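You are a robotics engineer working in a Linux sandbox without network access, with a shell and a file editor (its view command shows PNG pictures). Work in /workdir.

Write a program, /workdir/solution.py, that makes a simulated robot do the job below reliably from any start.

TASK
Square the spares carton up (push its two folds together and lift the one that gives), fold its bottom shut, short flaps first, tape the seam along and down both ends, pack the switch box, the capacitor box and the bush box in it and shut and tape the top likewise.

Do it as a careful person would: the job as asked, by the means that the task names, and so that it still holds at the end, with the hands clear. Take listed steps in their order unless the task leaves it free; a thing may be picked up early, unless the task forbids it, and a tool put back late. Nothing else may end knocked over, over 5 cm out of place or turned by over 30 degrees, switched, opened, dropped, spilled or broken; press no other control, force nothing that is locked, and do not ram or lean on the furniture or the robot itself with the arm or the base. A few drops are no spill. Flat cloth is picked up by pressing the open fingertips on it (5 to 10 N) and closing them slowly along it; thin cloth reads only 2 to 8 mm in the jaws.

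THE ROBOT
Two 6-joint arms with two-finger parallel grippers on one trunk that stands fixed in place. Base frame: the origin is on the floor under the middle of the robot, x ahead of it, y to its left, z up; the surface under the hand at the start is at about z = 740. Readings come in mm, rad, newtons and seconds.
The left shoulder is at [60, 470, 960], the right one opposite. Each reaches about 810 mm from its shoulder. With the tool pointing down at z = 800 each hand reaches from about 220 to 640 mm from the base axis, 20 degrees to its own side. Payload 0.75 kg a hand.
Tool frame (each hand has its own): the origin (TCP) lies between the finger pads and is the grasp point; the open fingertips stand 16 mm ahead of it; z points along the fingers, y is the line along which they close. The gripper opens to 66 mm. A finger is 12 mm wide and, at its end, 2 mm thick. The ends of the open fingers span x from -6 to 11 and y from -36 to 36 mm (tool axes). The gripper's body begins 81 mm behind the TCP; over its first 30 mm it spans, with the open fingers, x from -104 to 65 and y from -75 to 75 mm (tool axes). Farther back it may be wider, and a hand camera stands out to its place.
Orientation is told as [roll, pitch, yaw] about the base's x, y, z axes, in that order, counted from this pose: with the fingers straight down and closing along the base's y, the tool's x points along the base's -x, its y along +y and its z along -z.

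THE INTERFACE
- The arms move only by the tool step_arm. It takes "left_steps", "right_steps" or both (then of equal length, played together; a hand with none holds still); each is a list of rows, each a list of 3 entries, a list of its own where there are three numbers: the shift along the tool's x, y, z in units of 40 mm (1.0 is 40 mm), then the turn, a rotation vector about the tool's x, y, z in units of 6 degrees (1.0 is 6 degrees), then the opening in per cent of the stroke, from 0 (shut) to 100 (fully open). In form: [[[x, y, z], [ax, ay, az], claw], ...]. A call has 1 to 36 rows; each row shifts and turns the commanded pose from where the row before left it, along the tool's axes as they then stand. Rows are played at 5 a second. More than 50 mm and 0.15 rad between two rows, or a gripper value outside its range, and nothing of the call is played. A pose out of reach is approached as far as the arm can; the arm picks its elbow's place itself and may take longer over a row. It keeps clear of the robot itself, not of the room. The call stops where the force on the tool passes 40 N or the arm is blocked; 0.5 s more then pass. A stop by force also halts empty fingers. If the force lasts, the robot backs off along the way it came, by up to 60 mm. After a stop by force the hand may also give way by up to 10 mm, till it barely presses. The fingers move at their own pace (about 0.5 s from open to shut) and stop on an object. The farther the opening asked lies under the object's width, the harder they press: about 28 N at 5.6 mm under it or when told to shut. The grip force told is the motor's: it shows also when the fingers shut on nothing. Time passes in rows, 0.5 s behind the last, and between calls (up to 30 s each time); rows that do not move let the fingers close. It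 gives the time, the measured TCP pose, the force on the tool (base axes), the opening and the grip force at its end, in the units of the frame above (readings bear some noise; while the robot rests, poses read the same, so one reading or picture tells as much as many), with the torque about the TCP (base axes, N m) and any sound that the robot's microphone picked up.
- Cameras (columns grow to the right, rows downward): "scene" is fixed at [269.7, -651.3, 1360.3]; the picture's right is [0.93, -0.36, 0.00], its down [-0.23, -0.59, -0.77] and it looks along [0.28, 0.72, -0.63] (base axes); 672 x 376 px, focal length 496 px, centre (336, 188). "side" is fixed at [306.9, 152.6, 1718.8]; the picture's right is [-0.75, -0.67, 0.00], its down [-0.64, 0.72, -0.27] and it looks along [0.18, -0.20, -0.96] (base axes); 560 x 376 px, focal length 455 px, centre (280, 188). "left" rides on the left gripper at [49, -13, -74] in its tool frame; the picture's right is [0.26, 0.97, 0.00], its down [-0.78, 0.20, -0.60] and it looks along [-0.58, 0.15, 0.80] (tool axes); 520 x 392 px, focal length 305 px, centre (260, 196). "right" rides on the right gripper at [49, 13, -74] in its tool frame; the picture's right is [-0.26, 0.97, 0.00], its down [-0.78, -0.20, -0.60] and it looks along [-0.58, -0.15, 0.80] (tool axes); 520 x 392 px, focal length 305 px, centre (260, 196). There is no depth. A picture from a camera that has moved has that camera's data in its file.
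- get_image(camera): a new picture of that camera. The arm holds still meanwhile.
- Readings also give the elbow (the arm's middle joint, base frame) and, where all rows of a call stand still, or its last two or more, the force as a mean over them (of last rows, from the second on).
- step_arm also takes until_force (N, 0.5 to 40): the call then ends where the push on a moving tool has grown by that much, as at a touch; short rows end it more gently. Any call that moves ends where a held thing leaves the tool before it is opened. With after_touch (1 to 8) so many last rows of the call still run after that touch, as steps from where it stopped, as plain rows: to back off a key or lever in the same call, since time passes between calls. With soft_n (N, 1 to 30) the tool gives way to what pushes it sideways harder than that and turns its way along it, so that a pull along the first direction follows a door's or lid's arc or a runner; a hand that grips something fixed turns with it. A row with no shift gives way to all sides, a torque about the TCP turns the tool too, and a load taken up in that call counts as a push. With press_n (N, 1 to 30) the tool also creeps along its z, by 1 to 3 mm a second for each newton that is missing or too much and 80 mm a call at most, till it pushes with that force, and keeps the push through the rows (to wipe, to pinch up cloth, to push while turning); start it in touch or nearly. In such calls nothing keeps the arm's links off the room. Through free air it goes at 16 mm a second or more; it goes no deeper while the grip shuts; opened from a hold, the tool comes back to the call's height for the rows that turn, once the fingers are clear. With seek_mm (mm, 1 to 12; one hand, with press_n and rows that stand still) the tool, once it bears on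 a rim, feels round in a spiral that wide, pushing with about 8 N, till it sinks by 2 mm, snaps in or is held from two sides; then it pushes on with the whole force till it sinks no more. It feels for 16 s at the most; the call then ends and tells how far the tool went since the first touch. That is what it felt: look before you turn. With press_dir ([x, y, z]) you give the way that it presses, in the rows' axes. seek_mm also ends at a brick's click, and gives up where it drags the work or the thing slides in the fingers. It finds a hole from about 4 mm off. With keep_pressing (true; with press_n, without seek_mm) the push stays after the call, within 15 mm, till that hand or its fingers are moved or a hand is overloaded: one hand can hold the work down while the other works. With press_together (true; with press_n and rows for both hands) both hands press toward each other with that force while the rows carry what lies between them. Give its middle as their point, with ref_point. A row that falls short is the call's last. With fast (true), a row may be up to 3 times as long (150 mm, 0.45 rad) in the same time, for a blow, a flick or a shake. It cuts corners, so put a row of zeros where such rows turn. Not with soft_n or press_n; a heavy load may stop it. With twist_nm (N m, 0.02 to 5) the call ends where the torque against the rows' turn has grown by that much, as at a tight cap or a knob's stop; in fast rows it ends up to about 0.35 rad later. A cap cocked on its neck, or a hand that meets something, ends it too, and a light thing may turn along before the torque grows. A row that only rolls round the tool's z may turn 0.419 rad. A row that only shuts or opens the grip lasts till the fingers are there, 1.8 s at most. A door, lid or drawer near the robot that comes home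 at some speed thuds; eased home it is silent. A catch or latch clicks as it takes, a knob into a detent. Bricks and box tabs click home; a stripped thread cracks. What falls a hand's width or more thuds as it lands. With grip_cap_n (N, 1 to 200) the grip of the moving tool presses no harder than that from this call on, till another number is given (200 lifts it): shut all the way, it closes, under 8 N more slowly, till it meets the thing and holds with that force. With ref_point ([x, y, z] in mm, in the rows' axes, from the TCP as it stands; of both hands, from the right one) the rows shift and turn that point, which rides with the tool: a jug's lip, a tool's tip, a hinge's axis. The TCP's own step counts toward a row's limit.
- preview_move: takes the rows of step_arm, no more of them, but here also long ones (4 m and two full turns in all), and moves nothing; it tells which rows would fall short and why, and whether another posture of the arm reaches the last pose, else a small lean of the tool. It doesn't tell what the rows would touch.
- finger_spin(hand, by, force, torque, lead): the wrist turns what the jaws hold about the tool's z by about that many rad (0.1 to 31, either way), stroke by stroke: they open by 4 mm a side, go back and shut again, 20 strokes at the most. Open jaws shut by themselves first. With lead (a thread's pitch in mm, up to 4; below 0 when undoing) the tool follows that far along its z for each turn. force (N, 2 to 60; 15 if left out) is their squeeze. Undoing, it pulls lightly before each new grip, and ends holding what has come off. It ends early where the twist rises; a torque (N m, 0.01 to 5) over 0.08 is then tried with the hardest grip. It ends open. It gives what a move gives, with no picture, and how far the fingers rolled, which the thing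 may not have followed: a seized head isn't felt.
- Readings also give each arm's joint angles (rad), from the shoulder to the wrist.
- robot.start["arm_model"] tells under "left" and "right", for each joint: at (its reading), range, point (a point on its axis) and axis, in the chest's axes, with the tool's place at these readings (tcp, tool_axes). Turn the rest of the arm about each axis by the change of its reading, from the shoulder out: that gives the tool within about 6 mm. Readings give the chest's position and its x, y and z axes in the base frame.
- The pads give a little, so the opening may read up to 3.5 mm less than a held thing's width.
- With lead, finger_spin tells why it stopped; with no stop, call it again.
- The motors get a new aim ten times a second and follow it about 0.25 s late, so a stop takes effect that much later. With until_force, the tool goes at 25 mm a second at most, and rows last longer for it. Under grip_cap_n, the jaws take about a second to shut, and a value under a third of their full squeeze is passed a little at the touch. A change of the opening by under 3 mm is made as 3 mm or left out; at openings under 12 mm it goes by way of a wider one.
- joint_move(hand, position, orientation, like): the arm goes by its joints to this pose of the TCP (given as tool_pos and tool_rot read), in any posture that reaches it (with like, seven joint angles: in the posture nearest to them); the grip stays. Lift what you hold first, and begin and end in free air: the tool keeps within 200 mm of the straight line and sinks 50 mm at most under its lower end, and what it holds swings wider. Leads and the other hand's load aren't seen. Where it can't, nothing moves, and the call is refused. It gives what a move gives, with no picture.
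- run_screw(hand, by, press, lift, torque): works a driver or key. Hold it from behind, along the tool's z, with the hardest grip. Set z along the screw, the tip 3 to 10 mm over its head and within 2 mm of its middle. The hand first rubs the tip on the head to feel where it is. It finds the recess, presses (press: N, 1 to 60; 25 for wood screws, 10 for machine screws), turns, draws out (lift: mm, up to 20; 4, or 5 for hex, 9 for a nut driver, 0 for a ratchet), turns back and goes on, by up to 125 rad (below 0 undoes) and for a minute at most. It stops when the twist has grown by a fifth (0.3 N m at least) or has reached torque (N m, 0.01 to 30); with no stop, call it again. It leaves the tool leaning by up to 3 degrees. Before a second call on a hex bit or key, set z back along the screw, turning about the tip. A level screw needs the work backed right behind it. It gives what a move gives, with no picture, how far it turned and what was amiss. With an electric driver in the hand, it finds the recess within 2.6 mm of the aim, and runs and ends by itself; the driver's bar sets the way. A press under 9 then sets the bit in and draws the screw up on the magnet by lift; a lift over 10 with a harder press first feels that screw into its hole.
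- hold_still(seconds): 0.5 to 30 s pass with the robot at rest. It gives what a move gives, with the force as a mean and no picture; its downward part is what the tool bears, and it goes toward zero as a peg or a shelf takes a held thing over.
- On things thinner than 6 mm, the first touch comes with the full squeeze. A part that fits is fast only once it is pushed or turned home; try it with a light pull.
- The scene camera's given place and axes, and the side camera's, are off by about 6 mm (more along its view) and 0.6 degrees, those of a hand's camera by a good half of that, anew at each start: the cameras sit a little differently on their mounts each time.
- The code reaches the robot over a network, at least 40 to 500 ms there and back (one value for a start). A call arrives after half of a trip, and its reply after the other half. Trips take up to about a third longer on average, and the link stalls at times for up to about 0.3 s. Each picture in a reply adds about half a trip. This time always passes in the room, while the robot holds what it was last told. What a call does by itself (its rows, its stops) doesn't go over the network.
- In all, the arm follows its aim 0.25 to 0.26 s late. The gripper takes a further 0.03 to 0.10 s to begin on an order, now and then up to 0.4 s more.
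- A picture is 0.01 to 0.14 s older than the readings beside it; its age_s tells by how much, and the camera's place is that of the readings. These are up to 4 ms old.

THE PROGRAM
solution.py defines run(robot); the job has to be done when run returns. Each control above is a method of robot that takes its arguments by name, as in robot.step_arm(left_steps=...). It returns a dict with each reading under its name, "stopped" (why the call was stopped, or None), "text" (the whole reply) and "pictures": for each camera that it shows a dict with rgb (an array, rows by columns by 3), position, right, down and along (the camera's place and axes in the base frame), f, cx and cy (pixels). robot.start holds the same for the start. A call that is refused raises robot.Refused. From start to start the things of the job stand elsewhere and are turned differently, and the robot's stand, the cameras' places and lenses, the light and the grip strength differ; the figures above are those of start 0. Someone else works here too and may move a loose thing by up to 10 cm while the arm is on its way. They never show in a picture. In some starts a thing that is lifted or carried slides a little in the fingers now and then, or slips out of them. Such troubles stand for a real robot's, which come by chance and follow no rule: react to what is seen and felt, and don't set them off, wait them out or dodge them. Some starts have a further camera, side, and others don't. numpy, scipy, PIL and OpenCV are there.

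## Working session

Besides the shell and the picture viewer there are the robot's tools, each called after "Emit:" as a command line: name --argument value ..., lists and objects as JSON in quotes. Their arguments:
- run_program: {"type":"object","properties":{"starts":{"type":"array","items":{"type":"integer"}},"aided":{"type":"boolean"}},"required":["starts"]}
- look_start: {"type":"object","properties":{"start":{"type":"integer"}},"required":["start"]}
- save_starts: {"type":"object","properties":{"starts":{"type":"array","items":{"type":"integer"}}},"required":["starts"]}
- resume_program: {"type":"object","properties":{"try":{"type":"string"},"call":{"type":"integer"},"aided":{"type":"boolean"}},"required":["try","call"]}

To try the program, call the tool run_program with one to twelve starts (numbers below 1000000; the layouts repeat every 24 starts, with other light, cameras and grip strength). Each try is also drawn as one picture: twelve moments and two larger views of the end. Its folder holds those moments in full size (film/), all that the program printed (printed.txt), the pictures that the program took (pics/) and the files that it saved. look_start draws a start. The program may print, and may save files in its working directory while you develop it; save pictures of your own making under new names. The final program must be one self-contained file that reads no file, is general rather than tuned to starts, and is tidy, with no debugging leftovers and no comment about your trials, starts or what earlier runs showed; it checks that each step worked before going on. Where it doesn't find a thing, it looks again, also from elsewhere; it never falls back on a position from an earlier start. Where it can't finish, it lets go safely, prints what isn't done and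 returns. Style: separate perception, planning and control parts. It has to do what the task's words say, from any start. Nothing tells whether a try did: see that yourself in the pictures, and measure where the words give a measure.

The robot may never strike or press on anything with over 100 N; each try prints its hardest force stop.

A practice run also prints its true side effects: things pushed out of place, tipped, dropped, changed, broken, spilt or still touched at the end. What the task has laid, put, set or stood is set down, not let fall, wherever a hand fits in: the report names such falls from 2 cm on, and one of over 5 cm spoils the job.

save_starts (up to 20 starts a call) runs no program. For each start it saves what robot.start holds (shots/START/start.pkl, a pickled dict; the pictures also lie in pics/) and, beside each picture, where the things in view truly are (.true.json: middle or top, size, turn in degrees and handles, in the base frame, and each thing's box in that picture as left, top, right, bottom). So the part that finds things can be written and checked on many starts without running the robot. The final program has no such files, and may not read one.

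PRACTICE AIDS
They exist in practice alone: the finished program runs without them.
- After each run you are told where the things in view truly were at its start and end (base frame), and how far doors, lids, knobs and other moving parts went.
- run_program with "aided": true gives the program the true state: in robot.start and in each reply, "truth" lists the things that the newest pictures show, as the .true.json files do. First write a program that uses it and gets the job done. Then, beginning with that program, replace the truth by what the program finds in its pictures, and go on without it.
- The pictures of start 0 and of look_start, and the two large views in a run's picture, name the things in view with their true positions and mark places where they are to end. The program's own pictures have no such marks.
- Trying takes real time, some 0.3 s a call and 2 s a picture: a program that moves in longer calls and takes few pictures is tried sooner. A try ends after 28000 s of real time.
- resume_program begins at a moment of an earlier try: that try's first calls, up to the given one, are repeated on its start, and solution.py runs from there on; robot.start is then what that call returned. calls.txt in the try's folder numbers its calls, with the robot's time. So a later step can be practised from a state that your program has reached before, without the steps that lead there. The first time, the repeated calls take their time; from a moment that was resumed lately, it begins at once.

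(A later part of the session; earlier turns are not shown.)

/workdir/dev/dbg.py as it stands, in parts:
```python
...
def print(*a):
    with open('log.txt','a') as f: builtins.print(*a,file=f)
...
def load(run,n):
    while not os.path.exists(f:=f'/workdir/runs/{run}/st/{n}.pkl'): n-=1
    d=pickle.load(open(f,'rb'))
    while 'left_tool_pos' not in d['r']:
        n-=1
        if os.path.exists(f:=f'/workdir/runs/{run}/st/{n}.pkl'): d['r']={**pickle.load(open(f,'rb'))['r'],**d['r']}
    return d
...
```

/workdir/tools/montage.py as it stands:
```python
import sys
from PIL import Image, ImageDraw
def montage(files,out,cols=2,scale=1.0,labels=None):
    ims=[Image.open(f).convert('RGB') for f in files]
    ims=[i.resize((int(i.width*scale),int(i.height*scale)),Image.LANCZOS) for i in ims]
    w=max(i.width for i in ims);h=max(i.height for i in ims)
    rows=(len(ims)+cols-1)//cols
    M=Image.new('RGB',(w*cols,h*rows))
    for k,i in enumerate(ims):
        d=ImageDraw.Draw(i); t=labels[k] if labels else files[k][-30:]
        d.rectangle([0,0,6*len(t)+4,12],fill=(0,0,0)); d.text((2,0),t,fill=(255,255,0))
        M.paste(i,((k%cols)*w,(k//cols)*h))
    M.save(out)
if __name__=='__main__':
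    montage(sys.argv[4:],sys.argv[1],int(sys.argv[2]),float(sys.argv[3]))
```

```bash
cd /workdir; cat src/p1_base.py src/p2_control.py
```

```text
import re
from collections import namedtuple

import cv2
import numpy as np
from scipy import ndimage
from scipy.optimize import least_squares
from scipy.spatial.transform import Rotation

# ---------------------------------------------------------------------------
# Geometry. Millimetres, degrees (joints in radians) and newtons; base frame.
# ---------------------------------------------------------------------------

X, Y, Z = np.eye(3)
SIDES = (("left", 1), ("right", -1))


class Trouble(Exception):
    """A step cannot be carried through."""


def vec(*values):
    return np.array(values, float)


def unit(v):
    return v / np.linalg.norm(v)


def sin(degrees):
    return np.sin(np.radians(degrees))


def cos(degrees):
    return np.cos(np.radians(degrees))


def wrap(degrees, period=360):
    return (degrees + period / 2) % period - period / 2


def from_rotvec(v):
    return Rotation.from_rotvec(v).as_matrix()


def rotvec(R):
    return Rotation.from_matrix(R).as_rotvec()


def turn(axis, degrees):
    return from_rotvec(unit(axis) * np.radians(degrees))


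def angle_between(R1, R2):
    return np.degrees(np.linalg.norm(rotvec(R1.T @ R2)))


def axes(z, x=None, y=None):
    """Axes (as columns) with the given z, and x or y as near as can be to the given one."""
    z = unit(z)
    x = np.cross(y, z) if x is None else x - z * (z @ x)
    return np.column_stack([unit(x), np.cross(z, unit(x)), z])


# ---------------------------------------------------------------------------
# Control: arm model and motion of the two hands.
# ---------------------------------------------------------------------------

Goal = namedtuple("Goal", "p R gap push", defaults=(None, np.zeros(3)))
Goal.__doc__ = "A TCP pose, the opening in mm (None keeps it) and the force the hand exerts there."

FINGERTIP = vec(0, 0, 16)
FULL_GAP = 66.0
WAY_SHARES = np.linspace(0, 1, 21)

Block = namedtuple("Block", "centre axes half")


def block_between(low, high):
    return Block((vec(*low) + high) / 2, np.eye(3), (vec(*high) - low) / 2)


def distance_to(block, points):
    outside = np.abs((points - block.centre) @ block.axes) - block.half
    return np.linalg.norm(np.maximum(outside, 0), axis=-1) + np.minimum(outside.max(axis=-1), 0)


class Arm:
    """Kinematics of one arm, and how far its soft joints give."""

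    LIMITS = np.array([[-3.054, 3.054], [-1.815, 1.222], [0.035, 3.107],
                       [-3.054, 3.054], [-1.833, 2.199], [-3.054, 3.054]])
    UPPER, FORE, HAND = vec(59.55, 0, 300), 300.0, 199.7
    STIFFNESS = vec(85, 254, 259, 51, 330, 50)
    FRICTION = vec(4.0, 10.5, 7.0, 3.0, 2.0, 4.0) / 1000
    SAG = vec(0, 2.7, -1.0, 0, 2.0, 0) / 1000

    def __init__(self, side):
        self.shoulder = vec(60, 470 * side, 960)
        self.sense = -side

    def chain(self, q):
        """TCP position, tool axes, and a point and the direction of each joint's axis."""
        def about_z(a):
            c, s = np.cos(a), self.sense * np.sin(a)
            return np.array([[c, -s, 0], [s, c, 0], [0, 0, 1]])

        def about_y(a):
            c, s = np.cos(a), np.sin(a)
            return np.array([[c, 0, s], [0, 1, 0], [-s, 0, c]])

        base = about_z(q[0])
        fore = base @ about_y(q[1] + q[2])
        rolled = fore @ about_z(q[3])
        tool = rolled @ about_y(q[4]) @ about_z(q[5])
        elbow = self.shoulder + base @ about_y(q[1]) @ self.UPPER
        wrist = elbow + self.FORE * fore[:, 2]
        points = np.array([self.shoulder, self.shoulder, elbow, wrist, wrist, wrist])
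        directions = np.array([self.sense * Z, base[:, 1], base[:, 1], self.sense * fore[:, 2],
                               rolled[:, 1], self.sense * tool[:, 2]])
        return wrist + self.HAND * tool[:, 2], tool, points, directions

    def pose(self, q):
        return self.chain(q)[:2]

    def postures(self, p, R):
        """Both wrist postures for a pose."""
        w = p - self.HAND * R[:, 2] - self.shoulder
        upper, offset = np.linalg.norm(self.UPPER), np.arctan2(self.UPPER[0], self.UPPER[2])
        bend = np.arccos(np.clip((w @ w - upper ** 2 - self.FORE ** 2) / (2 * upper * self.FORE), -1, 1))
        lift = (np.arctan2(np.hypot(w[0], w[1]), w[2]) - offset
                - np.arctan2(self.FORE * np.sin(bend), upper + self.FORE * np.cos(bend)))
        q = vec(self.sense * np.arctan2(w[1], w[0]), lift, bend + offset, 0, 0, 0)
        M = self.pose(q)[1].T @ R
        return [np.r_[q[:3], self.sense * np.arctan2(k * M[1, 2], k * M[0, 2]),
                      k * np.arccos(np.clip(M[2, 2], -1, 1)),
                      self.sense * np.arctan2(k * M[2, 1], -k * M[2, 0])] for k in (1, -1)]

    def follow(self, start, p, R):
        """Joint angles near `start` for a pose; damped, so a straight wrist is passed smoothly."""
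        q, damping = start, 100.0
        for _ in range(4):
            at, tool, points, directions = self.chain(q)
            J = np.vstack([np.cross(directions, at - points).T, 100 * directions.T])
            error = np.r_[p - at, 100 * rotvec(R @ tool.T)]
            step = np.linalg.solve(J.T @ J + damping * np.eye(6), J.T @ error - damping * (q - start))
            q = np.clip(q + step * min(1, 0.4 / (np.abs(step).max() + 1e-9)),
                        self.LIMITS[:, 0] + 0.03, self.LIMITS[:, 1] - 0.03)
            q[2] = max(q[2], 0.4)
        return q

    def way(self, start, end, bulge):
        """Joint angles from start to end: the wrist turns evenly, the TCP goes straight or along a bow."""
        first, last = self.pose(start)[0], self.pose(end)[0]
        way = []
        for k in WAY_SHARES:
            even = start + (end - start) * k
            q, aim = even.copy(), first + (last - first) * k + bulge * (4 * k * (1 - k)) ** 0.7
            for _ in range(4):
                at, _, points, directions = self.chain(q)
                J = np.cross(directions, at - points)[:3].T
                step = np.linalg.solve(J.T @ J + 900 * np.eye(3), J.T @ (aim - at) - 900 * (q - even)[:3])
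                q[:3] = np.clip(q[:3] + np.clip(step, -0.4, 0.4), (-3, -1.75, 0.45), (3, 1.17, 3))
            way.append(q)
        return np.array(way)

    def room(self, q):
        """Distance in radians from the joint limits and from the stretched elbow."""
        return min((q - self.LIMITS[:, 0]).min(), (self.LIMITS[:, 1] - q).min(), q[2] - 0.4)

    def give(self, q, push):
        """By how much the joints yield to gravity and to a push exerted at the TCP."""
        p, tool, points, directions = self.chain(q)
        torque = -np.cross(directions, p - points) @ push
        for weight, where, joints in ((3.87, p - 100 * tool[:, 2], 6), (2.7, points[3], 3), (7.5, points[2], 2)):
            torque[:joints] -= weight * np.cross(directions, where - points)[:joints, 2]
        return torque / 1000 / self.STIFFNESS + self.SAG


class Hand:
    """What one hand was last told and what it last read."""

    def __init__(self, name, side, reading):
        self.name, self.side, self.arm = name, side, Arm(side)
        self.read(reading)
        self.q, self.push, self.drag = self.joints, np.zeros(3), np.zeros(6)
        self.gap, self.load, self.adrift = FULL_GAP, [], False
        self.aim = (self.arm.pose(self.q - self.arm.give(self.q, self.push))[0], np.diag([-1.0, 1, -1]))

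    def read(self, reading):
        def value(key):
            return np.array(reading[f"{self.name}_{key}"], float)

        self.p = value("tool_pos")
        self.R = Rotation.from_euler("xyz", value("tool_rot")).as_matrix() @ np.diag([-1.0, 1, -1])
        self.joints = value("joint angles")[[0, 1, 3, 4, 5, 6]]
        self.force, self.opening = value("contact_force"), float(value("opening"))

    def halt(self):
        """After a stop the robot takes its pose of that moment, which isn't told, as its command."""
        self.q, self.push, self.drag = self.joints, -self.force, np.zeros(6)
        self.aim, self.adrift = self.arm.pose(self.q - self.arm.give(self.q, self.push)), True

    def realign(self):
        """At rest in free air, what is left between goal and reading is the error of the assumed command."""
        p, R = self.arm.pose(self.q)
        self.aim, self.adrift = (self.aim[0] + self.p - p, self.R @ R.T @ self.aim[1]), False

    @property
    def goal(self):
        return Goal(*self.arm.pose(self.q), self.gap, self.push)

    @property
    def tip(self):
        return self.p + self.R @ FINGERTIP

    def balls(self, q):
        """Centres and radii of balls that cover the forearm, the hand and what it carries."""
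        p, R, points, _ = self.arm.chain(q)
        fingers = [(0, s * (self.gap / 2 + 0.6 * r), z, r) for s in (1, -1) for z, r in ((8, 8), (-20, 14), (-55, 22))]
        body = [(0, y, -96, 26) for y in (-55, -18, 18, 55)] + [
            (-85, 0, -111, 38), (-40, 0, -130, 26), (50, -13 * self.side, -82, 22),
            (0, 0, -130, 45), (0, 0, -175, 38), (0, 0, -215, 38)]
        local = np.array(fingers + body + self.load)
        forearm = np.linspace(points[3], points[2], 6)
        return np.vstack([p + local[:, :3] @ R.T, forearm]), np.r_[local[:, 3], np.full(6, 36)]

    def row(self, q, gap, push):
        """The row that brings the arm to q, leading it by its sag and friction."""
        self.drag = np.clip(self.drag + (q - self.q) / 0.006, -1, 1)
        p, R = self.arm.pose(q - self.arm.give(q, push) + self.drag * self.arm.FRICTION)
        shift, spin = self.aim[1].T @ (p - self.aim[0]), rotvec(self.aim[1].T @ R)
        shift *= min(1, 49 / (np.linalg.norm(shift) + 1e-9))
        spin *= min(1, 0.148 / (np.linalg.norm(spin) + 1e-9))
        self.aim = (self.aim[0] + self.aim[1] @ shift, self.aim[1] @ from_rotvec(spin))
        self.q, self.gap, self.push = q, gap, push
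        return [(shift / 40).tolist(), (np.degrees(spin) / 6).tolist(), float(np.clip(100 * gap / FULL_GAP, 0, 100))]


def blend(a, b, k):
    return Goal(a.p + (b.p - a.p) * k, a.R @ from_rotvec(rotvec(a.R.T @ b.R) * k),
                a.gap if b.gap is None else b.gap, a.push + (b.push - a.push) * k)


def rows_between(a, b, step, spin):
    return max(np.linalg.norm(b.p - a.p) / step, angle_between(a.R, b.R) / spin,
               np.linalg.norm(b.push - a.push) / 5, 1)


def as_paths(paths):
    """Lists of goals of one length, by hand; a shorter one waits at its end."""
    paths = {name: goals if isinstance(goals, list) else [goals] for name, goals in paths.items()}
    length = max(len(goals) for goals in paths.values())
    return {name: goals + goals[-1:] * (length - len(goals)) for name, goals in paths.items()}


class Control:
    """Moves the hands along paths of goals and takes pictures."""

    def __init__(self, robot):
        self.robot, self.obstacles = robot, list
        self.hands = {name: Hand(name, side, robot.start) for name, side in SIDES}
        self.left, self.right = self.hands["left"], self.hands["right"]
        self.cameras = list(robot.start["pictures"])

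    def call(self, control, **arguments):
        reply = getattr(self.robot, control)(**arguments)
        if "left_tool_pos" in reply:
            for hand in self.hands.values():
                hand.read(reply)
        return reply

    def picture(self, camera):
        return self.call("get_image", camera=camera)["pictures"][camera]

    def wait(self, seconds):
        self.call("hold_still", seconds=seconds)

    def move(self, paths, step=25, spin=6, rest=1, **options):
        """Straight lines through the goals, at most `step` mm and `spin` degrees a row."""
        paths = as_paths(paths)
        last = {name: self.hands[name].goal for name in paths}
        plan = {name: [(self.hands[name].q,)] for name in paths}
        for goals in zip(*paths.values()):
            count = int(np.ceil(max(rows_between(last[name], goal, step, spin)
                                    for name, goal in zip(paths, goals)) - 0.01))
            for name, goal in zip(paths, goals):
                for i in range(1, count + 1):
                    g = blend(last[name], goal, i / count)
                    plan[name].append((self.hands[name].arm.follow(plan[name][-1][0], g.p, g.R), g.gap, g.push))
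                last[name] = g
        return self.play({name: states[1:] for name, states in plan.items()}, rest, **options)

    def swing(self, paths, step=40, spin=7.5):
        """Through free air to the first goal of each path, in the posture that suits the whole path."""
        paths = as_paths(paths)
        ways = self.clearest({name: self.posture(self.hands[name], goals) for name, goals in paths.items()})
        effort = np.zeros(len(WAY_SHARES) - 1)
        for name, way in ways.items():
            poses = [Goal(*self.hands[name].arm.pose(q)) for q in way]
            effort = np.max([effort, np.abs(np.diff(way, axis=0)).max(axis=1) / 0.2,
                             [np.linalg.norm(b.p - a.p) / step for a, b in zip(poses, poses[1:])],
                             [angle_between(a.R, b.R) / spin for a, b in zip(poses, poses[1:])]], axis=0)
        spent = np.r_[0, np.cumsum(effort + 1e-6)]
        marks = np.linspace(0, spent[-1], int(np.ceil(spent[-1])) + 1)[1:]
        plan = {}
        for name, way in ways.items():
            goal = paths[name][0]
            gap = self.hands[name].gap if goal.gap is None else goal.gap
            states = np.transpose([np.interp(marks, spent, joint) for joint in way.T])
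            plan[name] = [(q, gap, goal.push) for q in states]
        stop = self.play(plan, 1)
        for name in plan:
            if self.hands[name].adrift and not stop:
                self.hands[name].realign()
        return stop

    def clearest(self, ends):
        """Of several bows to the given joint angles, those that keep best clear of things and of each other."""
        def want(clearance, margin):
            ramp = np.minimum(clearance[0] + 120 * WAY_SHARES, clearance[-1] + 120 * WAY_SHARES[::-1])
            return (np.maximum(np.minimum(ramp, margin) - clearance, 0) ** 2).sum()

        def option(hand, bulge):
            way = hand.arm.way(hand.q, ends[hand.name], bulge) if hand.name in ends else [hand.q] * len(WAY_SHARES)
            balls = [hand.balls(q) for q in way]
            centres, radii = np.array([b[0] for b in balls]), balls[0][1]
            cost = sum(want((distance_to(block, centres) - radii).min(axis=1), 25) for block in self.obstacles())
            return cost + 0.2 * np.linalg.norm(bulge), way, centres, radii

        def joint_cost(pair):
            (cost_a, _, a, radii_a), (cost_b, _, b, radii_b) = pair
            apart = np.linalg.norm(a[:, :, None] - b[:, None], axis=3) - radii_a[:, None] - radii_b
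            return cost_a + cost_b + want(apart.min(axis=(1, 2)), 30)

        options = {name: [] for name in self.hands}
        for bulges in ([(0, 0, 0)], [(0, 0, 60), (0, 0, 120), (0, 70, 50)],
                       [(-70, 0, 100), (0, 0, 180), (-50, 90, 130), (0, 150, 60), (70, 0, 100), (-50, -70, 130)]):
            for name, hand in self.hands.items():
                if name in ends or not options[name]:
                    options[name] += [option(hand, vec(x, hand.side * y, z)) for x, y, z in bulges]
            best = min(((a, b) for a in options["left"] for b in options["right"]), key=joint_cost)
            if joint_cost(best) < 60:
                break
        return {name: chosen[1] for name, chosen in zip(self.hands, best) if name in ends}

    @staticmethod
    def posture(hand, goals):
        def merit(start):
            q, room = start, min(hand.arm.room(start), 0.2)
            for a, b in zip(goals, goals[1:]):
                count = int(rows_between(a, b, 40, 8)) + 1
                for i in range(1, count + 1):
                    goal = blend(a, b, i / count)
                    q = hand.arm.follow(q, goal.p, goal.R)
                    room = min(room, hand.arm.room(q) - 0.02 * angle_between(hand.arm.pose(q)[1], goal.R))
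            return room - 0.01 * np.abs(start - hand.q).sum()

        return max(hand.arm.postures(*goals[0][:2]), key=merit)

    def play(self, plan, rest, **options):
        """Sends joint states as rows; returns why the robot stopped, or None."""
        plan = {name: states + states[-1:] * rest for name, states in plan.items()}
        done, total, shortfalls = 0, len(next(iter(plan.values()))), 0
        while done < total:
            steps, told = {}, {}
            for name, states in plan.items():
                hand = self.hands[name]
                steps[name + "_steps"], told[name] = [], []
                for state in states[done:done + 36]:
                    steps[name + "_steps"].append(hand.row(*state))
                    told[name].append((hand.aim, hand.q, hand.push))
            reply = self.call("step_arm", **steps, **options)
            if reply["stopped"]:
                for name in plan:
                    self.hands[name].halt()
                return reply["stopped"]
            short = re.search(r"out of reach[^\n]*?row (\d+)", reply["text"])
            played = int(short.group(1)) if short else 36
            if short:
                shortfalls += 1
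                for name in plan:
                    hand = self.hands[name]
                    hand.aim, hand.q, hand.push = told[name][played - 1]
                if shortfalls > 5:
                    raise Trouble("a pose is out of the arm's reach")
            done += played
        return None
```

```bash
cd /workdir; cat dev/exp.py; cat dev/dbg.py
```

```text
from dbg import *
def tip(p,R,gap=None,push=np.zeros(3)): return Goal(p-R@FINGERTIP,R,gap,push)
def both(L): return {h:[x[h] for x in L] for h in L[0]}
def frame(b,fake=None):
    b.pic('side','scene'); c,C=box(b); b.show(); u=unit(C[:,0]*vec(1,1,0))
    if DRY and fake: u=turn(Z,fake[2])@Y; c=vec(fake[0],fake[1],c[2])
    return c+48*Z,u,np.cross(u,Z)
def att(u,v,lu,lv,psi): return axes(-Z-u*np.tan(np.radians(lu))-v*np.tan(np.radians(lv)),x=u*cos(psi)+v*sin(psi))
def own(s,t): return axes(vec(0,-s*sin(t),-cos(t)),x=s*Y)
def turnbox(b,fr,c1,yaw1,F=6,t=35):
    top,u,v=fr; y0=np.degrees(np.arctan2(-u[0],u[1])); c1=vec(c1[0],c1[1],top[2])
    def P(k,gap,F=0,h=-25):
        uu=turn(Z,y0+(yaw1-y0)*k)@Y; c=top+(c1-top)*k
        return {n:tip(c+s*uu*(111+gap)+h*Z,own(s,t),0,-s*uu*F) for n,s in SIDES}
    b.swing(P(0,30,h=80)); b.move(P(0,25)); b.move(P(0,0,F),8)
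    b.move(both([P(k,0,F) for k in np.linspace(0,1,9)]),10)
    b.move(both([P(1,25),P(1,35,h=90)]),15)
BETA=56; TG=axes(vec(cos(BETA),0,-sin(BETA)),y=-Y); tg=vec(-187,33.5,-10)
def guntool(b,o,G,gap=None,F=np.zeros(3)): return Goal(o+G@b.keep.get('tg',tg),G@b.keep.get('TG',TG),gap,F)
def gunsee(b,fr=None,update=False):
    if DRY: return
    p,R=b.right.p,b.right.R; G0=R@b.keep.get('TG',TG).T; x=true_gun(b,G0)
    if not x: return print('     gun unseen')
    o,G=x; t=G0.T@(p-o)
    print('     gun',I(o),'dG',I(np.degrees(rotvec(G0.T@G))),'tcp in gun',I(G.T@(p-o)),'eff',I(t),*(['roller uvh',I(np.array([fr[1],fr[2],Z])@(o-fr[0]))] if fr else []))
    if update: b.keep['tg']=G.T@(p-o); b.keep['TG']=G.T@R; b.save()
def use(d,phi):
    gx=-d*sin(phi)-Z*cos(phi); gy=-d*cos(phi)+Z*sin(phi); return np.column_stack([gx,gy,np.cross(gx,gy)])
def take(b):
    setbeta(b,56); b.keep['tg']=tg
    t=b.truth['red tape gun']; G=turn(Z,t['yaw']); o=np.array(t['centre'])+G@vec(141,-50.5,0); o[2]=769; b.keep['home']=(o,G)
    g=guntool(b,o,G,50)
    def up(dz,pitch,gap,F=0,back=0): return Goal(g.p+dz*Z-back*G[:,0],turn(G[:,1],-pitch)@g.R,gap,F*Z)
    S=[up(45,10,50),up(0,0,50),up(25,6,0,2,8),up(45,14,0,3,25),up(95,28,0,4,35)]
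    b.swing({'right':S}); b.move({'right':S[1]},10)
    b.move({'right':up(0,0,0)},rest=5,grip_cap_n=10); b.pic('right'); b.keep['held']=True
    b.move({'right':S[2]},10); b.pic('right'); gunsee(b)
    b.move({'right':S[3]},10,rest=2); b.pic('right'); gunsee(b)
    b.move({'right':S[3]},rest=2,grip_cap_n=200); setbeta(b,42)
    b.move({'right':S[4]},14); b.pic('scene','right'); gunsee(b,None,True)
def roller(b,fr,a,h,phi,Fu=0,Fz=0):
    top,u,v=fr; return guntool(b,top+a*u+h*Z,use(u,phi),0,Fu*u+(Fz+4)*Z)
def hold(fr,a,h,F=0,lean=35):
    top,u,v=fr; return tip(top+a*u+h*Z,att(u,v,lean,0,0),66,-F*Z)
def setbeta(b,beta): b.keep['TG']=axes(vec(cos(beta),0,-sin(beta)),y=-Y)
def squeeze(c,yaw,theta,tau,F=0,off=0,sig=1,gap=66):
    u=turn(Z,yaw)@Y; w=turn(u,theta)@Z; out={}
    for (n,s),t in zip(SIDES,tau):
        R=axes(-s*u*cos(t)-w*sin(t),x=sig*(w*cos(t)-s*u*sin(t)))
        out[n]=tip(c+s*u*(112+off),R,gap,-s*u*F+0.6*Z*(F>0))
    return out
def putback(b):
    o,G=b.keep['home']; g=Goal(o+G@b.keep['tg'],G@TG,0)
    def up(dz,pitch,gap,F=0): return Goal(g.p+dz*Z,turn(G[:,1],-pitch)@g.R,gap,F*Z)
    S=[up(95,28,0,4),up(35,12,0,4),up(18,6,0,2),up(0,0,0,0)]
    b.swing({'right':S},step=25,spin=5); b.move({'right':S[1]},20); b.move({'right':S[2:]},8)
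    b.move({'right':up(0,0,50)},rest=2); b.keep['held']=False
    b.move({'right':up(45,10,50)})
def yawof(u): return np.degrees(np.arctan2(-u[0],u[1]))
def flip(b,fr,c1,y1,F=8):
    top,u,v=fr; y0=yawof(u); c0=top-60*Z; t0=(45,56); t1=(40,40); L=[]
    for k in np.linspace(0,1,13):
        c=c0+(c1-c0)*k; c[2]=905; L.append(squeeze(c,y0+(y1-y0)*k,-180*k,[(x+(y-x)*k)*cos(180*k) for x,y in zip(t0,t1)],F))
    A=[squeeze(c0+70*Z,y0,0,t0,off=20),squeeze(c0,y0,0,t0,off=18),squeeze(c0,y0,0,t0,F)]; t1=[-t for t in t1]
    E=[squeeze(c1+20*Z,y1,-180,t1,F),squeeze(c1-4*Z,y1,-180,t1,F),squeeze(c1,y1,-180,t1,off=20),squeeze(c1+60*Z,y1,-180,t1,off=70)]
    b.swing(both(A+L+E)); b.move(A[1]); b.move(A[2],6,rest=2); b.pic('scene','left','right'); b.keep['check']=False
    b.move(both(L[:1]),12); b.pic('scene')
    for i in (1,5,9): b.move(both(L[i:i+4]),15); b.pic('scene')
    b.move(E[0],15); b.move(E[1],6); b.pic('scene'); b.move(both(E[2:]),12); b.pic('scene','side')
def slide(b,fr,c1,y1,F=6,t0=(45,50),t1=(40,40),h=-40):
    top,u,v=fr; y0=yawof(u); c0=top+h*Z; c1=vec(c1[0],c1[1],c0[2])
    def P(k,F=0,off=0,up=0): return squeeze(c0+(c1-c0)*k+up*Z,y0+(y1-y0)*k,0,[x+(y-x)*k for x,y in zip(t0,t1)],F,off,sig=-1)
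    L=[P(k,F) for k in np.linspace(0,1,7)]; A=[P(0,off=20,up=60),P(0,off=18)]
    b.swing(both(A+L),100); b.move(A[1]); b.keep['check']=False; b.move(L[0],6); b.move(both(L[1:]),14); b.move(both([P(1,off=16),P(1,off=18,up=25)]),12); b.keep['check']=True
def laydown(b,fr,c1,F=11,rho=65):
    top,u,v=fr; c0=top-48*Z; y0=yawof(u); c1=vec(c1[0],c1[1],815)
    def P(c,yaw,th,F=0,off=0):
        C=turn(Z,yaw)@turn(Y,th); g=c+C@vec(-45,0,14); x=C@turn(Y,-rho)@-Z; u=C[:,1]
        return {n:tip(g+s*u*(112+off),axes(-s*u,x=x),26,-s*u*F+0.6*Z*(F>0)) for n,s in SIDES}
    L=[P(c0,y0,0,F)]+[P(vec(*(c0+(c1-c0)*k)[:2],740+22+max(123*cos(90*k)+75*sin(90*k),125-40*k)),y0*(1-k),90*k,F) for k in np.linspace(0,1,7)]
    A=[P(c0+25*Z,y0,0,off=40),P(c0,y0,0,off=15)]; E=[P(c1+10*Z,0,90,F),P(c1-2*Z,0,90,F),P(c1,0,90,off=15),P(c1+70*Z,0,90,off=40),P(c1+150*Z-40*X,0,90,off=30)]
    b.swing(both(A+L+E)); b.move(A[1]); b.keep['check']=False; b.move(L[0],6,rest=2); b.move(L[1],10); b.pic('scene'); b.show()
    b.move(both(L[2:]+E[:1]),15); b.pic('scene'); b.show(); b.move(E[1],5); b.move(both(E[2:]),12); b.keep['check']=True
def standup(b,c0,y0,c1,z1,y1=0):
    c0=vec(c0[0],c0[1],815); c1=vec(c1[0],c1[1],z1)
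    def P(c,yaw,th,gap,back=0,F=0):
        C=turn(Z,yaw)@turn(Y,th); z=C@vec(cos(12),0,-sin(12))
        return {n:Goal(c+C@vec(-90,s*108.5,30)-z*back,axes(z,y=C[:,1]),gap,F*Z) for n,s in SIDES}
    far=z1-740
    L=[P(vec(*(c0+(c1-c0)*k)[:2],740+22+max(75*cos(90*k)+far*sin(90*k),75+(far-75)*k+15)),y0+(y1-y0)*k,90*k,0,F=0.6) for k in np.linspace(0,1,7)]
    A=[P(c0+90*Z,y0,0,50,65),P(c0,y0,0,50,65),P(c0,y0,0,50)]; E=[P(c1-2*Z,y1,90,0),P(c1,y1,90,40),P(c1+85*Z,y1,90,40)]
    b.swing(both(A+L+E)); b.move(both(A[1:]),15); b.pic('left','right'); b.keep['check']=False; b.move(P(c0,y0,0,0),rest=3); b.move(both(L),20,5); b.pic('scene'); b.show()
    b.move(E[0],7); b.move(E[1],rest=2); b.move(E[2]); b.keep['check']=True
def onflap(fr,kind,s,a,r,along,F=0,off=3):
    """tip place and push on a flap; F>0 folds inward, F<0 outward"""
    top,u,v=fr; o,t,hinge=(s*u,v,top-4*Z+s*u*108.5) if kind=='short' else (s*v,u,top+s*v*73.5)
    n=-o*cos(a)-Z*sin(a); return hinge-o*r*sin(a)+Z*r*cos(a)+along*t-off*n,n*F
def arcs(fr,kind,R,along,L,off=3):
    W={}
    for n,s in SIDES:
        W[n]=[]
        for a,r,F in L: p,f=onflap(fr,kind,s,a,r,along[s],F,off); W[n].append(tip(p,R[s],0,f))
    return W
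def cut(W,i,j=None): return {n:g[i:j] for n,g in W.items()}
def rise(b,dz,names=('left','right'),step=15): b.move({n:Goal(b.hands[n].goal.p+dz*Z,b.hands[n].goal.R) for n in names},step)
def spread(b,fr):
    top,u,v=fr; L=[(12,110,0),(20,58,0),(0,56,-1),(-30,56,-3),(-60,56,-5),(-96,56,-7)]
    W=arcs(fr,'long',{1:att(u,v,32,0,180),-1:att(u,v,-30,0,0)},{1:12,-1:-12},L,-3)
    b.swing(W,30); b.keep['check']=False; b.move(cut(W,1,2)); b.move(cut(W,2),10); b.pic('scene'); b.wait(3); rise(b,100); b.keep['check']=True
    b.keep['flaps']={'front top flap':-56,'back top flap':-56}
    W=arcs(fr,'short',{1:att(u,v,20,0,180),-1:att(u,v,-15,0,0)},{1:0,-1:0},L,-3)
    b.swing(W,0); b.keep['check']=False; b.move(cut(W,1,2)); b.move(cut(W,2),10); b.pic('scene'); b.wait(3); rise(b,100); b.keep['check']=True
    b.keep['flaps']={f'{w} top flap':-56 for w in ('front','back','left','right')}
BOXES={'switch box':(80,46,36),'capacitor box':(70,42,34),'bush box':(60,40,30)}
def pack(b,name,fr,du,roll):
    top,u,v=fr; l,w,h=BOXES[name]; P=axes(-Z-u*np.tan(np.radians(roll)),x=-v); q=top+du*u-16*v; q[2]=747+h+4
    def where(): t=b.truth[name]; return vec(t['centre'][0],t['centre'][1],742+h),axes(-Z,x=turn(Z,t['yaw'])@X)
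    g,R=where(); A=[Goal(g+170*Z,R,66),Goal(g+35*Z,R,66),Goal(g,R,66)]; B=[Goal(q+175*Z+roll*2*u,P),Goal(q+30*Z,P),Goal(q,P)]
    b.swing({'left':A+A[:1]+B}); b.move({'left':A[1]}); b.pic('left'); g,R=where()
    b.move({'left':[Goal(g+35*Z,R),Goal(g,R)]},10); b.move({'left':Goal(g,R,w-8)},rest=3)
    b.move({'left':[Goal(g+170*Z,R)]+B[:2]}); b.move({'left':B[2]},8); b.pic('left'); print(name,b.truth[name]['centre'],b.left.opening)
    b.move({'left':Goal(q,P,w+7)},rest=2); b.move({'left':Goal(q+150*Z+roll*2*u,P)}); b.pic('left'); print(name,b.truth[name]['centre'])
def shorts(b,fr,a0):
    top,u,v=fr; R={s:axes(-Z-s*u*np.tan(np.radians(15))+v*np.tan(np.radians(20)),x=-s*u*cos(50)-v*sin(50)) for s in (1,-1)}
    L=[(a0*0.6-12,135,0),(a0-12,92,0),(a0-18,70,0),(a0/2-8,58,1),(0,54,3),(30,52,5),(60,52,6),(90,52,6),(105,52,6),(120,52,7),(135,52,8),(138,52,9)]
    W=arcs(fr,'short',R,{1:28,-1:28},L,4)
    b.swing(W,30); b.move(cut(W,1,2)); b.keep['check']=False; b.move(cut(W,2,6),10); b.pic('scene'); b.move(cut(W,6),10); b.wait(8); b.pic('side'); b.show()
    b.move({n:[g[i]._replace(push=np.zeros(3)) for i in (-3,-5,-6)] for n,g in W.items()},15); rise(b,70); b.keep['check']=True
def longs(b,fr,a0):
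    top,u,v=fr; W={}
    L=[(a0*0.6-14,135,0),(a0-16,95,0),(a0-20,68,0),(a0/2-8,62,1),(0,62,3),(14,62,6),(24,62,8),(32,62,9),(40,62,9),(48,62,7),(60,60,7),(75,56,7),(92,50,9)]
    for n,s in SIDES:
        W[n]=[]
        for i,(a,r,F) in enumerate(L):
            out=-a0*0.3*(1 if i<3 else 0.5 if i==3 else 0); p,f=onflap(fr,'long',s,a,r,s*np.clip(a-45,0,30)*0.6,F,2)
            W[n].append(tip(p,att(u,v,40,out-6,180) if s>0 else att(u,v,-30,-out,0),0,f))
    b.swing(W,30); b.move(cut(W,1,2)); b.keep['check']=False; b.move(cut(W,2,6),10)
    for i in (6,7,8):
        b.move(cut(W,i,i+1),5)
        for k in range(5):
            lag=(b.left.p-b.right.p-W['left'][i].p+W['right'][i].p)@v; print('lag',round(lag))
            if lag<18: break
            b.wait(3); b.show(['left','right'])
    b.move(cut(W,9),8); b.wait(8); rise(b,90); b.keep['check']=True
def straddle(b,fr):
    top,u,v=fr; W={}
    L=[(-6,135,0,0),(-10,85,0,0),(-15,55,0,0),(0,39,1,1),(12,38,3,2),(25,40,6,2),(38,44,7,3),(50,48,7,3)]
    for n,s in SIDES:
        d=unit(32*s*u+42*s*v-42*Z); z=-unit(42*s*u+32*Z); R=axes(z,y=d)
        if R[:,0]@v>0: R=axes(z,y=-d)
        W[n]=[]
        for a,r,F,D in L:
            p,f=onflap(fr,'long',-s,a,r,18*s,F,5); W[n].append(tip(p+34*d+max(0,r-55)*(a<0)*0.4*s*u,R,66,f-D*Z))
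    b.swing(W,30); b.move(cut(W,1,3),15); b.pic('scene'); b.keep['check']=False; b.move(cut(W,3,5),8); b.move(cut(W,5,7),8); b.move(cut(W,7),8); b.pic('scene','left'); b.wait(4)
    b.move({n:[g[i]._replace(push=np.zeros(3)) for i in (6,5)]+[Goal(g[5].p-g[5].R[:,2]*45+25*Z,g[5].R),Goal(g[5].p-g[5].R[:,2]*45+80*Z,g[5].R)] for n,g in W.items()},12); b.keep['check']=True
def tape(b,fr,ready=False):
    top,u,v=fr
    def G(*L): return [roller(b,fr,*x) for x in L]
    def go(*L,step=6): b.move({'right':G(*L)},step); b.pic('scene'); gunsee(b,fr)
    def side(a,w,h,F=0): return tip(top+a*u+w*v+h*Z,att(u,v,22,45,0),0,F*(0.25*v-Z))
    if not ready:
      b.swing({'left':[hold(fr,70,85),hold(fr,70,0)]},30); b.keep['check']=False
      b.move({'left':[hold(fr,70,40),hold(fr,70,15,8),hold(fr,70,2,14)]},8); b.keep['flaps']={f'{w} {e} flap':90 for w in ('front','back','left','right') for e in ('top','bottom') if (e=='top')==(top[2]<870)}; b.keep['check']=True
      b.swing({'right':G((-180,20,0),(-122,-45,0),(-122,13,0),(20,13,0),(120,11,20),(122,-14,47),(122,-56,47),(130,-56,30))},60,step=25,spin=5)
      b.pic('scene','right'); gunsee(b,fr,True); b.move({'right':G((-160,-45,0))},18); b.pic('scene'); gunsee(b,fr)
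    go((-124,-45,0),(-122,-45,0,7))
    go((-122,8,0,7,3))
    go((-121,18,0,5,2),(-101,18,0,2,0))
    go((-99,13,0,2,-7))
    go((-70,13,0,3,-7))
    go((-30,13.5,3,3,-8),(0,13.5,5,3,-8),step=12)
    b.move({'left':[hold(fr,70,5),hold(fr,110,60),hold(fr,170,80)]},15)
    A=[tip(top+20*u+150*v+55*Z,att(u,v,22,40,0),0),side(10,100,45),side(10,52,20),side(10,52,1,9)]
    b.swing({'left':A}); go((80,13,12,3,-7),step=10); b.move({'left':A[1:]},20)
    go((100,12,18,3,-6),(120,11,20,3,-5),(136,8,20,2,-3),(136,-6,22,1,-3),(122,-8,24,-6,-3))
    go((122,-14,47,-6,-3),(122,-56,47,-6,-3))
    go((124,-56,32,-5,-1))
    go((150,-50,30,0,0),(160,50,20,0,0),step=15)
    b.move({'left':[side(10,52,30),side(30,150,70)]}); b.move({'right':G((0,110,0))})
"""development wrapper: loads src/p*.py, logs, keeps the truth and the state for resuming"""
import glob,os,pickle,builtins,time
for _f in sorted(glob.glob('/workdir/src/p*.py')): exec(compile(open(_f).read(),_f,'exec'),globals())
np.set_printoptions(precision=1,suppress=True,linewidth=220)
DRY=os.getcwd().startswith('/tmp/dry')
def print(*a):
    with open('log.txt','a') as f: builtins.print(*a,file=f)
def I(v): return '['+' '.join(str(int(round(x))) for x in v)+']'
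def load(run,n):
    while not os.path.exists(f:=f'/workdir/runs/{run}/st/{n}.pkl'): n-=1
    d=pickle.load(open(f,'rb'))
    while 'left_tool_pos' not in d['r']:
        n-=1
        if os.path.exists(f:=f'/workdir/runs/{run}/st/{n}.pkl'): d['r']={**pickle.load(open(f,'rb'))['r'],**d['r']}
    return d
_Control=Control
class Control(_Control):
    def __init__(s,robot,run=None,n=0):
        s.truth={}; s.n=n; s.fresh=set(); s.quiet=False; s.keep={}
        if run:
            d=load(run,n); s.truth=d['truth']; s.robot=robot; s.cameras=['scene','side','left','right']; s.keep=d.get('keep',{})
            s.hands={h:Hand(h,sg,d['r']) for h,sg in SIDES}; s.left,s.right=s.hands['left'],s.hands['right']; s.r=d['r']
            for h,hand in s.hands.items():
                if 'hands' in d: hand.__dict__.update(d['hands'][h])
                else: hand.aim=d['cmd'][h]; hand.gap=d['claw'][h]*0.66
            s.note(d['r'])
        else:
            super().__init__(robot); s.note(robot.start)
        s.obstacles=s.blocks
    def blocks(s):
        B=[block_between((245,-900,700),(1000,900,740)),block_between((-400,-900,700),(160,900,835)),block_between((615,-250,700),(900,160,1005)),block_between((320,190,700),(610,370,780))]
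        K=s.keep
        if 'home' in K and not K.get('held'): o,G=K['home']; B.append(Block(o+G@vec(-141,50.5,0),G,vec(154,63,29)))
        x=K.get('fake') or box(s)
        if x:
            import clear; fl={n:t['now'] for n,t in s.truth.items() if 'flap' in n}; fl.update(K.get('flaps',{}))
            for n,o,A,lo,hi in clear.panels(*x,fl): B.append(Block(o+A@(vec(*lo)+hi)/2,A,(vec(*hi)-lo)/2))
        return B
    def note(s,r):
        if 'left_tool_pos' in r: s.r={k:v for k,v in r.items() if k!='pictures'}
        if r.get('truth') is not None:
            s.fresh=set()
            for t in r['truth']: k=t['name'].replace('spares carton ',''); s.truth[k]=t; s.fresh.add(k)
        s.save()
    def save(s):
        os.makedirs('st',exist_ok=True)
        pickle.dump(dict(truth=s.truth,r=s.r,keep=s.keep,hands={h:{k:v for k,v in x.__dict__.items() if k!='arm'} for h,x in s.hands.items()}),open(f'st/{s.n}.pkl','wb'))
    def call(s,control,**k):
        r=super().call(control,**k); s.n+=1; s.note(r)
        if m:=re.search(r'[^\n]*(out of reach|fell short|falls short)[^\n]*',r.get('text','')): print('   SHORT',m.group(0))
        if r.get('stopped'): print('   STOPPED',r['stopped'])
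        if m:=re.search(r'[^\n]*(sound|heard)[^\n]*',r.get('text','')): print('   SOUND',m.group(0))
        return r
    def move(s,paths,*a,**k):
        s.wanted={h:g[-1] for h,g in as_paths(paths).items()}; return super().move(paths,*a,**k)
    def swing(s,paths,*a,**k):
        s.wanted={h:g[0] for h,g in as_paths(paths).items()}; s.right.load=[]
        if s.keep.get('held'): s.right.load=[(*(s.keep['TG'].T@(vec(*c)-s.keep['tg'])),r) for c,r in (((-105,60,0),60),((-20,10,0),38),((-60,15,0),35),((-280,33,0),24),((-235,33,0),24))]
        return super().swing(paths,**k)
    def play(s,plan,rest,**k):
        for h,st in plan.items():
            arm=s.hands[h].arm; p,R=arm.pose(st[-1][0]); w=s.wanted[h]; room=min(arm.room(x[0]) for x in st)
            if np.linalg.norm(p-w.p)>2 or angle_between(R,w.R)>2.5 or room<0.04: print('   UNREACH',s.n+1,h,I(w.p),I(p-w.p),round(angle_between(R,w.R),1),'room',round(room,2),st[-1][0])
        r=super().play(plan,rest,**k); s.save(); s.show(plan); return r
    def show(s,hs=()):
        t=f"#{s.n} {s.r['t']:.0f}s"
        for h in hs:
            x=s.hands[h]; t+=f" |{h[0]} {I(x.p)} e{I(x.p-s.wanted[h].p)} F{I(x.force)}"+(f" o{x.opening:.0f}" if x.gap<1.5<x.opening else '')
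        T=s.truth; f=lambda e:' '.join(f"{T[k]['now']:.0f}" if (k:=f'{w} {e} flap') in s.fresh else '-' for w in ('front','back','left','right'))
        w=[180-T[k]['now'] if k=='back wall' else T[k]['now'] for k in ('left wall','right wall','back wall') if k in s.fresh]
        b=box(s)
        if b: c,C=b; t+=f" || {I(c)} y{np.degrees(np.arctan2(-C[0,0],C[1,0])):.0f} w{I(C[:,2]*100)}"
        print(t,f"a{w[0] if w else -1:.0f} B[{f('bottom')}] T[{f('top')}]")
    def pic(s,*cams):
        for c in cams: p=s.picture(c)
        return p
def box(b):
    """centre of the wall box and its axes: to the left wall, to the back wall, to the top"""
    T=b.truth; pts={'spares carton':(0,-73.5,0)}
    for e,s in (('top',1),('bottom',-1)):
        pts[f'front {e} flap']=(0,-73.5,48*s); pts[f'back {e} flap']=(0,73.5,48*s); pts[f'left {e} flap']=(108.5,0,44*s); pts[f'right {e} flap']=(-108.5,0,44*s)
    pts.update({'left wall':(108.5,0,0),'right wall':(-108.5,0,0),'back wall':(0,73.5,0)})
    ks=[k for k in pts if k in b.fresh]
    if len(ks)<3: return None
    P=np.array([pts[k] for k in ks],float); Q=np.array([T[k]['pivot' if 'flap' in k else 'centre'] for k in ks])
    if np.linalg.matrix_rank(P-P.mean(0),1)<2: return None
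    R=Rotation.align_vectors(Q-Q.mean(0),P-P.mean(0))[0].as_matrix()
    return Q.mean(0)-R@P.mean(0),R
def true_gun(b,G0):
    if 'red tape gun' not in b.fresh: return None
    t=b.truth['red tape gun']; c=np.array(t['centre']); d=np.array(t['handles'][0])-c
    def f(v):
        G=from_rotvec(v)@G0
        return np.r_[G@vec(-93,-17,0.3)-d,1.5*(np.degrees(np.arccos(np.clip(G[2,2],-1,1)))-t['tilt'])*(t['tilt']>5),3*v]
    G=from_rotvec(least_squares(f,np.zeros(3)+1e-3).x)@G0
    return c+G@vec(141,-50.5,0),G
```

```bash
cd /workdir
cat solution.py; cat tools/dry.py | head -80; cat shots/0/pics/000_left.json; python3 -c "
import json;d=json.load(open('/workdir/shots/0/pics/000_left.true.json'));print(json.dumps(d)[:1800])"; ls shots/0/pics
```

```text
import sys; sys.path.insert(0,'/workdir/dev')
from exp import *
def run(robot):
    b=Control(robot,'058_start22',355)
    fr=frame(b); tape(b,fr,True); putback(b)
    b.swing({'left':Goal(vec(330,250,1000),np.diag([-1.,1,-1]))}); frame(b)
"""dry run of solution.py with a perfect fake robot: dry.py run call"""
import sys,os,re,builtins
os.makedirs('/tmp/dry',exist_ok=True); os.chdir('/tmp/dry'); open('log.txt','w').close()
sys.path[:0]=['/workdir/dev','/workdir']
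from dbg import *
class Fake:
    Refused=ValueError
    def __init__(s):
        if sys.argv[1].isdigit():
            import json
            s.start=pickle.load(open(f'/workdir/shots/{sys.argv[1]}/start.pkl','rb')); T={}
            for f in glob.glob(f'/workdir/shots/{sys.argv[1]}/pics/*.true.json'): T.update({t['name']:t for t in json.load(open(f))['things']})
            s.start['truth']=list(T.values()); c=Control(s)
        else: c=Control(None,sys.argv[1],int(sys.argv[2])); s.start=c.r
        s.r=dict(c.r); s.r['truth']=list(c.truth.values()); s.aim={h:x.aim for h,x in c.hands.items()}; s.q={h:x.joints for h,x in c.hands.items()}; s.arm={h:x.arm for h,x in c.hands.items()}
    def get_image(s,camera): return dict(pictures={camera:None},truth=s.r['truth'])
    def hold_still(s,seconds): s.r=dict(s.r,t=s.r['t']+seconds); return s.r
    def step_arm(s,**k):
        r=dict(s.r,text='',stopped=None)
        for h in ('left','right'):
            if h+'_steps' not in k: continue
            p,R=s.aim[h]; q=s.q[h]; arm=s.arm[h]; n=len(k[h+'_steps'])
            for t,w,c in k[h+'_steps']:
                p=p+R@np.array(t)*40; R=R@from_rotvec(np.radians(np.array(w)*6)); q1=min(arm.postures(p,R),key=lambda x:np.abs(x-q).sum())
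                if np.abs(q1-q).max()>0.5 and abs(q1[4])>0.05: print('   JUMP',h,q,q1)
                q=q1
            s.aim[h]=(p,R); s.q[h]=q; q=q+arm.give(q,np.zeros(3)); p,R=arm.pose(q)
            r[h+'_tool_pos']=p; r[h+'_tool_rot']=Rotation.from_matrix(R@np.diag([-1.,1,-1])).as_euler('xyz'); r[h+'_joint angles']=np.insert(q,2,0); r[h+'_opening']=c*0.66
        r['t']+=0.2*n+0.8; s.r=r; return r
import clear,dbg
_play=dbg.Control.play
def play(b,plan,rest,**k):
    W={}; K=b.keep
    if K.get('held'): import exp; W['held']=(K.get('tg',exp.tg),K.get('TG',exp.TG))
    elif 'home' in K: W['gun']=K['home']
    fl={n:t['now'] for n,t in b.truth.items() if 'flap' in n}; fl.update(K.get('flaps',{}))
    x=K.get('fake') or box(b)
    if x and K.get('check',True): W['carton']=clear.panels(*x,fl)
    worst={}
    for i in range(len(next(iter(plan.values())))):
        st={}
        for h,x in b.hands.items():
            q,gap=(plan[h][i][:2] if h in plan else (x.q,x.gap)); p,R,pts,_=x.arm.chain(q); st[h]=(p,R,gap,pts[2],pts[3])
        for n,d in clear.check(st,W).items():
            if d<(25 if re.match(r'l.*\|r\.',n) else 2 if 'finger' in n or 'gun' in n else 10) and d<worst.get(n,99): worst[n]=d
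    if os.environ.get('TR')==str(b.n+1):
        for i in range(len(next(iter(plan.values())))): builtins.print(*[(h,I(b.hands[h].arm.pose(plan[h][i][0])[0]),plan[h][i][0]) for h in plan])
    if worst: print('Q',b.n+1,' '.join(f'{n}:{d:.0f}' for n,d in sorted(worst.items(),key=lambda x:x[1])[:5]))
    return _play(b,plan,rest,**k)
dbg.Control.play=play
import solution; f=Fake(); solution.run(f)
for l in open('log.txt'):
    if re.search('UNREACH|JUMP|^Q',l): builtins.print('\n'+l.rstrip()[:200])
    elif l[0]=='#': builtins.print(l.split()[0],end=' ')
builtins.print('took',round(f.r['t']-f.start['t']))
{"position": [332.8, 302.9, 1074.3], "right": [-0.2538, 0.9671, 0.0157], "down": [0.7874, 0.1972, 0.5841], "along": [0.5618, 0.1606, -0.8115], "f": 305.2, "cx": 260.0, "cy": 196.0, "age_s": 0.022}{"time_s": 0.0, "things": [{"name": "spares carton", "centre": [401.0, -5.0, 742.0], "size": [220.0, 96.0, 4.0], "yaw": -101.0, "tilt": 0, "foot_top_z": [740.0, 743.0], "box": [2, 0, 9, 80]}, {"name": "switch box", "centre": [582.0, 282.0, 762.0], "size": [80.0, 46.0, 36.0], "yaw": -78.0, "tilt": 0, "foot_top_z": [744.0, 780.0], "box": [146, 182, 219, 229]}, {"name": "spares carton inside", "top": [359.0, 3.0, 818.0], "size": [208.0, 138.0], "yaw": -101.0}, {"name": "capacitor box", "centre": [415.0, 256.0, 761.0], "size": [70.0, 42.0, 34.0], "yaw": -85.0, "tilt": 0, "foot_top_z": [744.0, 778.0], "box": [125, 30, 210, 93]}, {"name": "bush box", "centre": [498.0, 269.0, 759.0], "size": [60.0, 40.0, 30.0], "yaw": -81.0, "tilt": 0, "foot_top_z": [744.0, 774.0], "box": [147, 120, 208, 166]}, {"name": "spares carton back wall", "centre": [371.0, -152.0, 751.0], "moves": "turns", "axis": [-0.98, 0.2, 0.0], "pivot": [349.0, -260.0, 749.0], "now": 178.0, "shut_open": [90.0, 0.0]}, {"name":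 "spares carton back bottom flap", "centre": [286.0, -135.0, 751.0], "handles": [[250.0, -164.0, 751.0]], "moves": "turns", "axis": [-0.2, -0.98, 0.0], "pivot": [324.0, -143.0, 751.0], "now": 0.0, "shut_open": [90.0, 0.0]}, {"name": "spares carton right wall", "centre": [364.0, -187.0, 744.0], "moves": "turns", "axis": [-0.98, 0.2, 0.0], "pivot": [379.0, -113.0, 743.0], "now": 2.0, "shut_open": [90.0, 0.0]}, {"name": "spares carton right bottom flap", "centre": [283.0, -170.0, 744.0], "handles": [[259.0, -141.0, 744.0]], "moves": "turns", "axis": [0.2, 0.98, -0.03], "pivot": [321.0, -178.0, 744.0], "now": -0.0, "shut_open": [90.0, 0.0]}, {"name": "spares carton front bottom flap", "centre": [316.0, 12.0, 742.0], "handles": [[294.0, 53.0, 742.0]], "moves": "turns", "axis": [0.2, 0.98, 0.0], "pi
000_left.json
000_left.png
000_left.true.json
000_right.json
000_right.png
000_right.true.json
000_scene.json
000_scene.png
000_scene.true.json
000_side.json
000_side.png
000_side.true.json
```

```bash
cd /workdir; python3 tools/montage.py view/a.png 4 0.6 $(for s in 0 1 2 3 4 5 6 7 8 9 10 11 12 13 14 15; do echo shots/$s/pics/000_scene.png; done); python3 - <<'E'
import pickle,numpy as np
for s in range(24):
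    d=pickle.load(open(f'/workdir/shots/{s}/start.pkl','rb'))
    P=d['pictures']; print(s,list(P),np.round(P['scene']['position']),P['scene']['rgb'].shape,round(P['scene']['f']),round(P['left']['f']),round(P['right']['f']),P['left']['cx'],np.round(d['chest position']))
E
```

```text
0 ['scene', 'right', 'left', 'side'] [ 270. -651. 1360.] (376, 672, 3) 496 305 305 260.0 [ -0.  -0. 960.]
1 ['scene', 'right', 'left', 'side'] [1027.  -72. 1416.] (376, 672, 3) 438 305 305 260.0 [ -0.  -0. 960.]
2 ['scene', 'right', 'left', 'side'] [ 284. -633. 1351.] (376, 672, 3) 500 305 305 260.0 [  0.  -0. 960.]
3 ['scene', 'right', 'left', 'side'] [  43.  404. 1516.] (376, 672, 3) 460 305 305 260.0 [ -0.   0. 960.]
4 ['scene', 'right', 'left', 'side'] [ 211. -556. 1446.] (376, 672, 3) 508 305 305 260.0 [  0.   0. 960.]
5 ['scene', 'right', 'left', 'side'] [1022.  138. 1498.] (376, 672, 3) 384 305 305 260.0 [  0.   0. 960.]
6 ['scene', 'right', 'left', 'side'] [ 311. -420. 1542.] (376, 672, 3) 429 305 305 260.0 [  0.   0. 960.]
7 ['scene', 'right', 'left', 'side'] [ 153.  461. 1578.] (376, 672, 3) 456 305 305 260.0 [ -0.   0. 960.]
8 ['scene', 'right', 'left', 'side'] [ 265. -613. 1369.] (376, 672, 3) 500 305 305 260.0 [  0.   0. 960.]
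9 ['scene', 'right', 'left', 'side'] [ 593. -569. 1397.] (376, 672, 3) 463 305 305 260.0 [  0.  -0. 960.]
10 ['scene', 'right', 'left', 'side'] [-144. -394. 1840.] (376, 672, 3) 516 305 305 260.0 [ -0.   0. 960.]
11 ['scene', 'right', 'left', 'side'] [ 238. -629. 1401.] (376, 672, 3) 496 305 305 260.0 [  0.   0. 960.]
12 ['scene', 'right', 'left', 'side'] [  58.  388. 1619.] (376, 672, 3) 452 305 305 260.0 [ -0.   0. 960.]
13 ['scene', 'right', 'left', 'side'] [ 364. -441. 1571.] (376, 672, 3) 426 305 305 260.0 [  0.  -0. 960.]
14 ['scene', 'right', 'left', 'side'] [ 893.  417. 1478.] (376, 672, 3) 413 305 305 260.0 [  0.   0. 960.]
15 ['scene', 'right', 'left', 'side'] [  63. -865. 1596.] (376, 672, 3) 516 305 305 260.0 [ -0.  -0. 960.]
16 ['scene', 'right', 'left', 'side'] [ 120. -516. 1447.] (376, 672, 3) 516 305 305 260.0 [ -0.  -0. 960.]
17 ['scene', 'right', 'left', 'side'] [1077.  175. 1352.] (376, 672, 3) 448 305 305 260.0 [ -0.  -0. 960.]
18 ['scene', 'right', 'left', 'side'] [ 594. -505. 1502.] (376, 672, 3) 467 305 305 260.0 [ -0.   0. 960.]
19 ['scene', 'right', 'left', 'side'] [ 282. -774. 1739.] (376, 672, 3) 516 305 305 260.0 [ -0.   0. 960.]
20 ['scene', 'right', 'left', 'side'] [ -81. -384. 1842.] (376, 672, 3) 516 305 305 260.0 [ -0.  -0. 960.]
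21 ['scene', 'right', 'left', 'side'] [  18.  426. 1522.] (376, 672, 3) 516 305 305 260.0 [ -0.   0. 960.]
22 ['scene', 'right', 'left', 'side'] [ 894.  496. 1380.] (376, 672, 3) 479 305 305 260.0 [ -0.   0. 960.]
23 ['scene', 'right', 'left', 'side'] [ 301. -613. 1376.] (376, 672, 3) 442 305 305 260.0 [ -0.   0. 960.]
```

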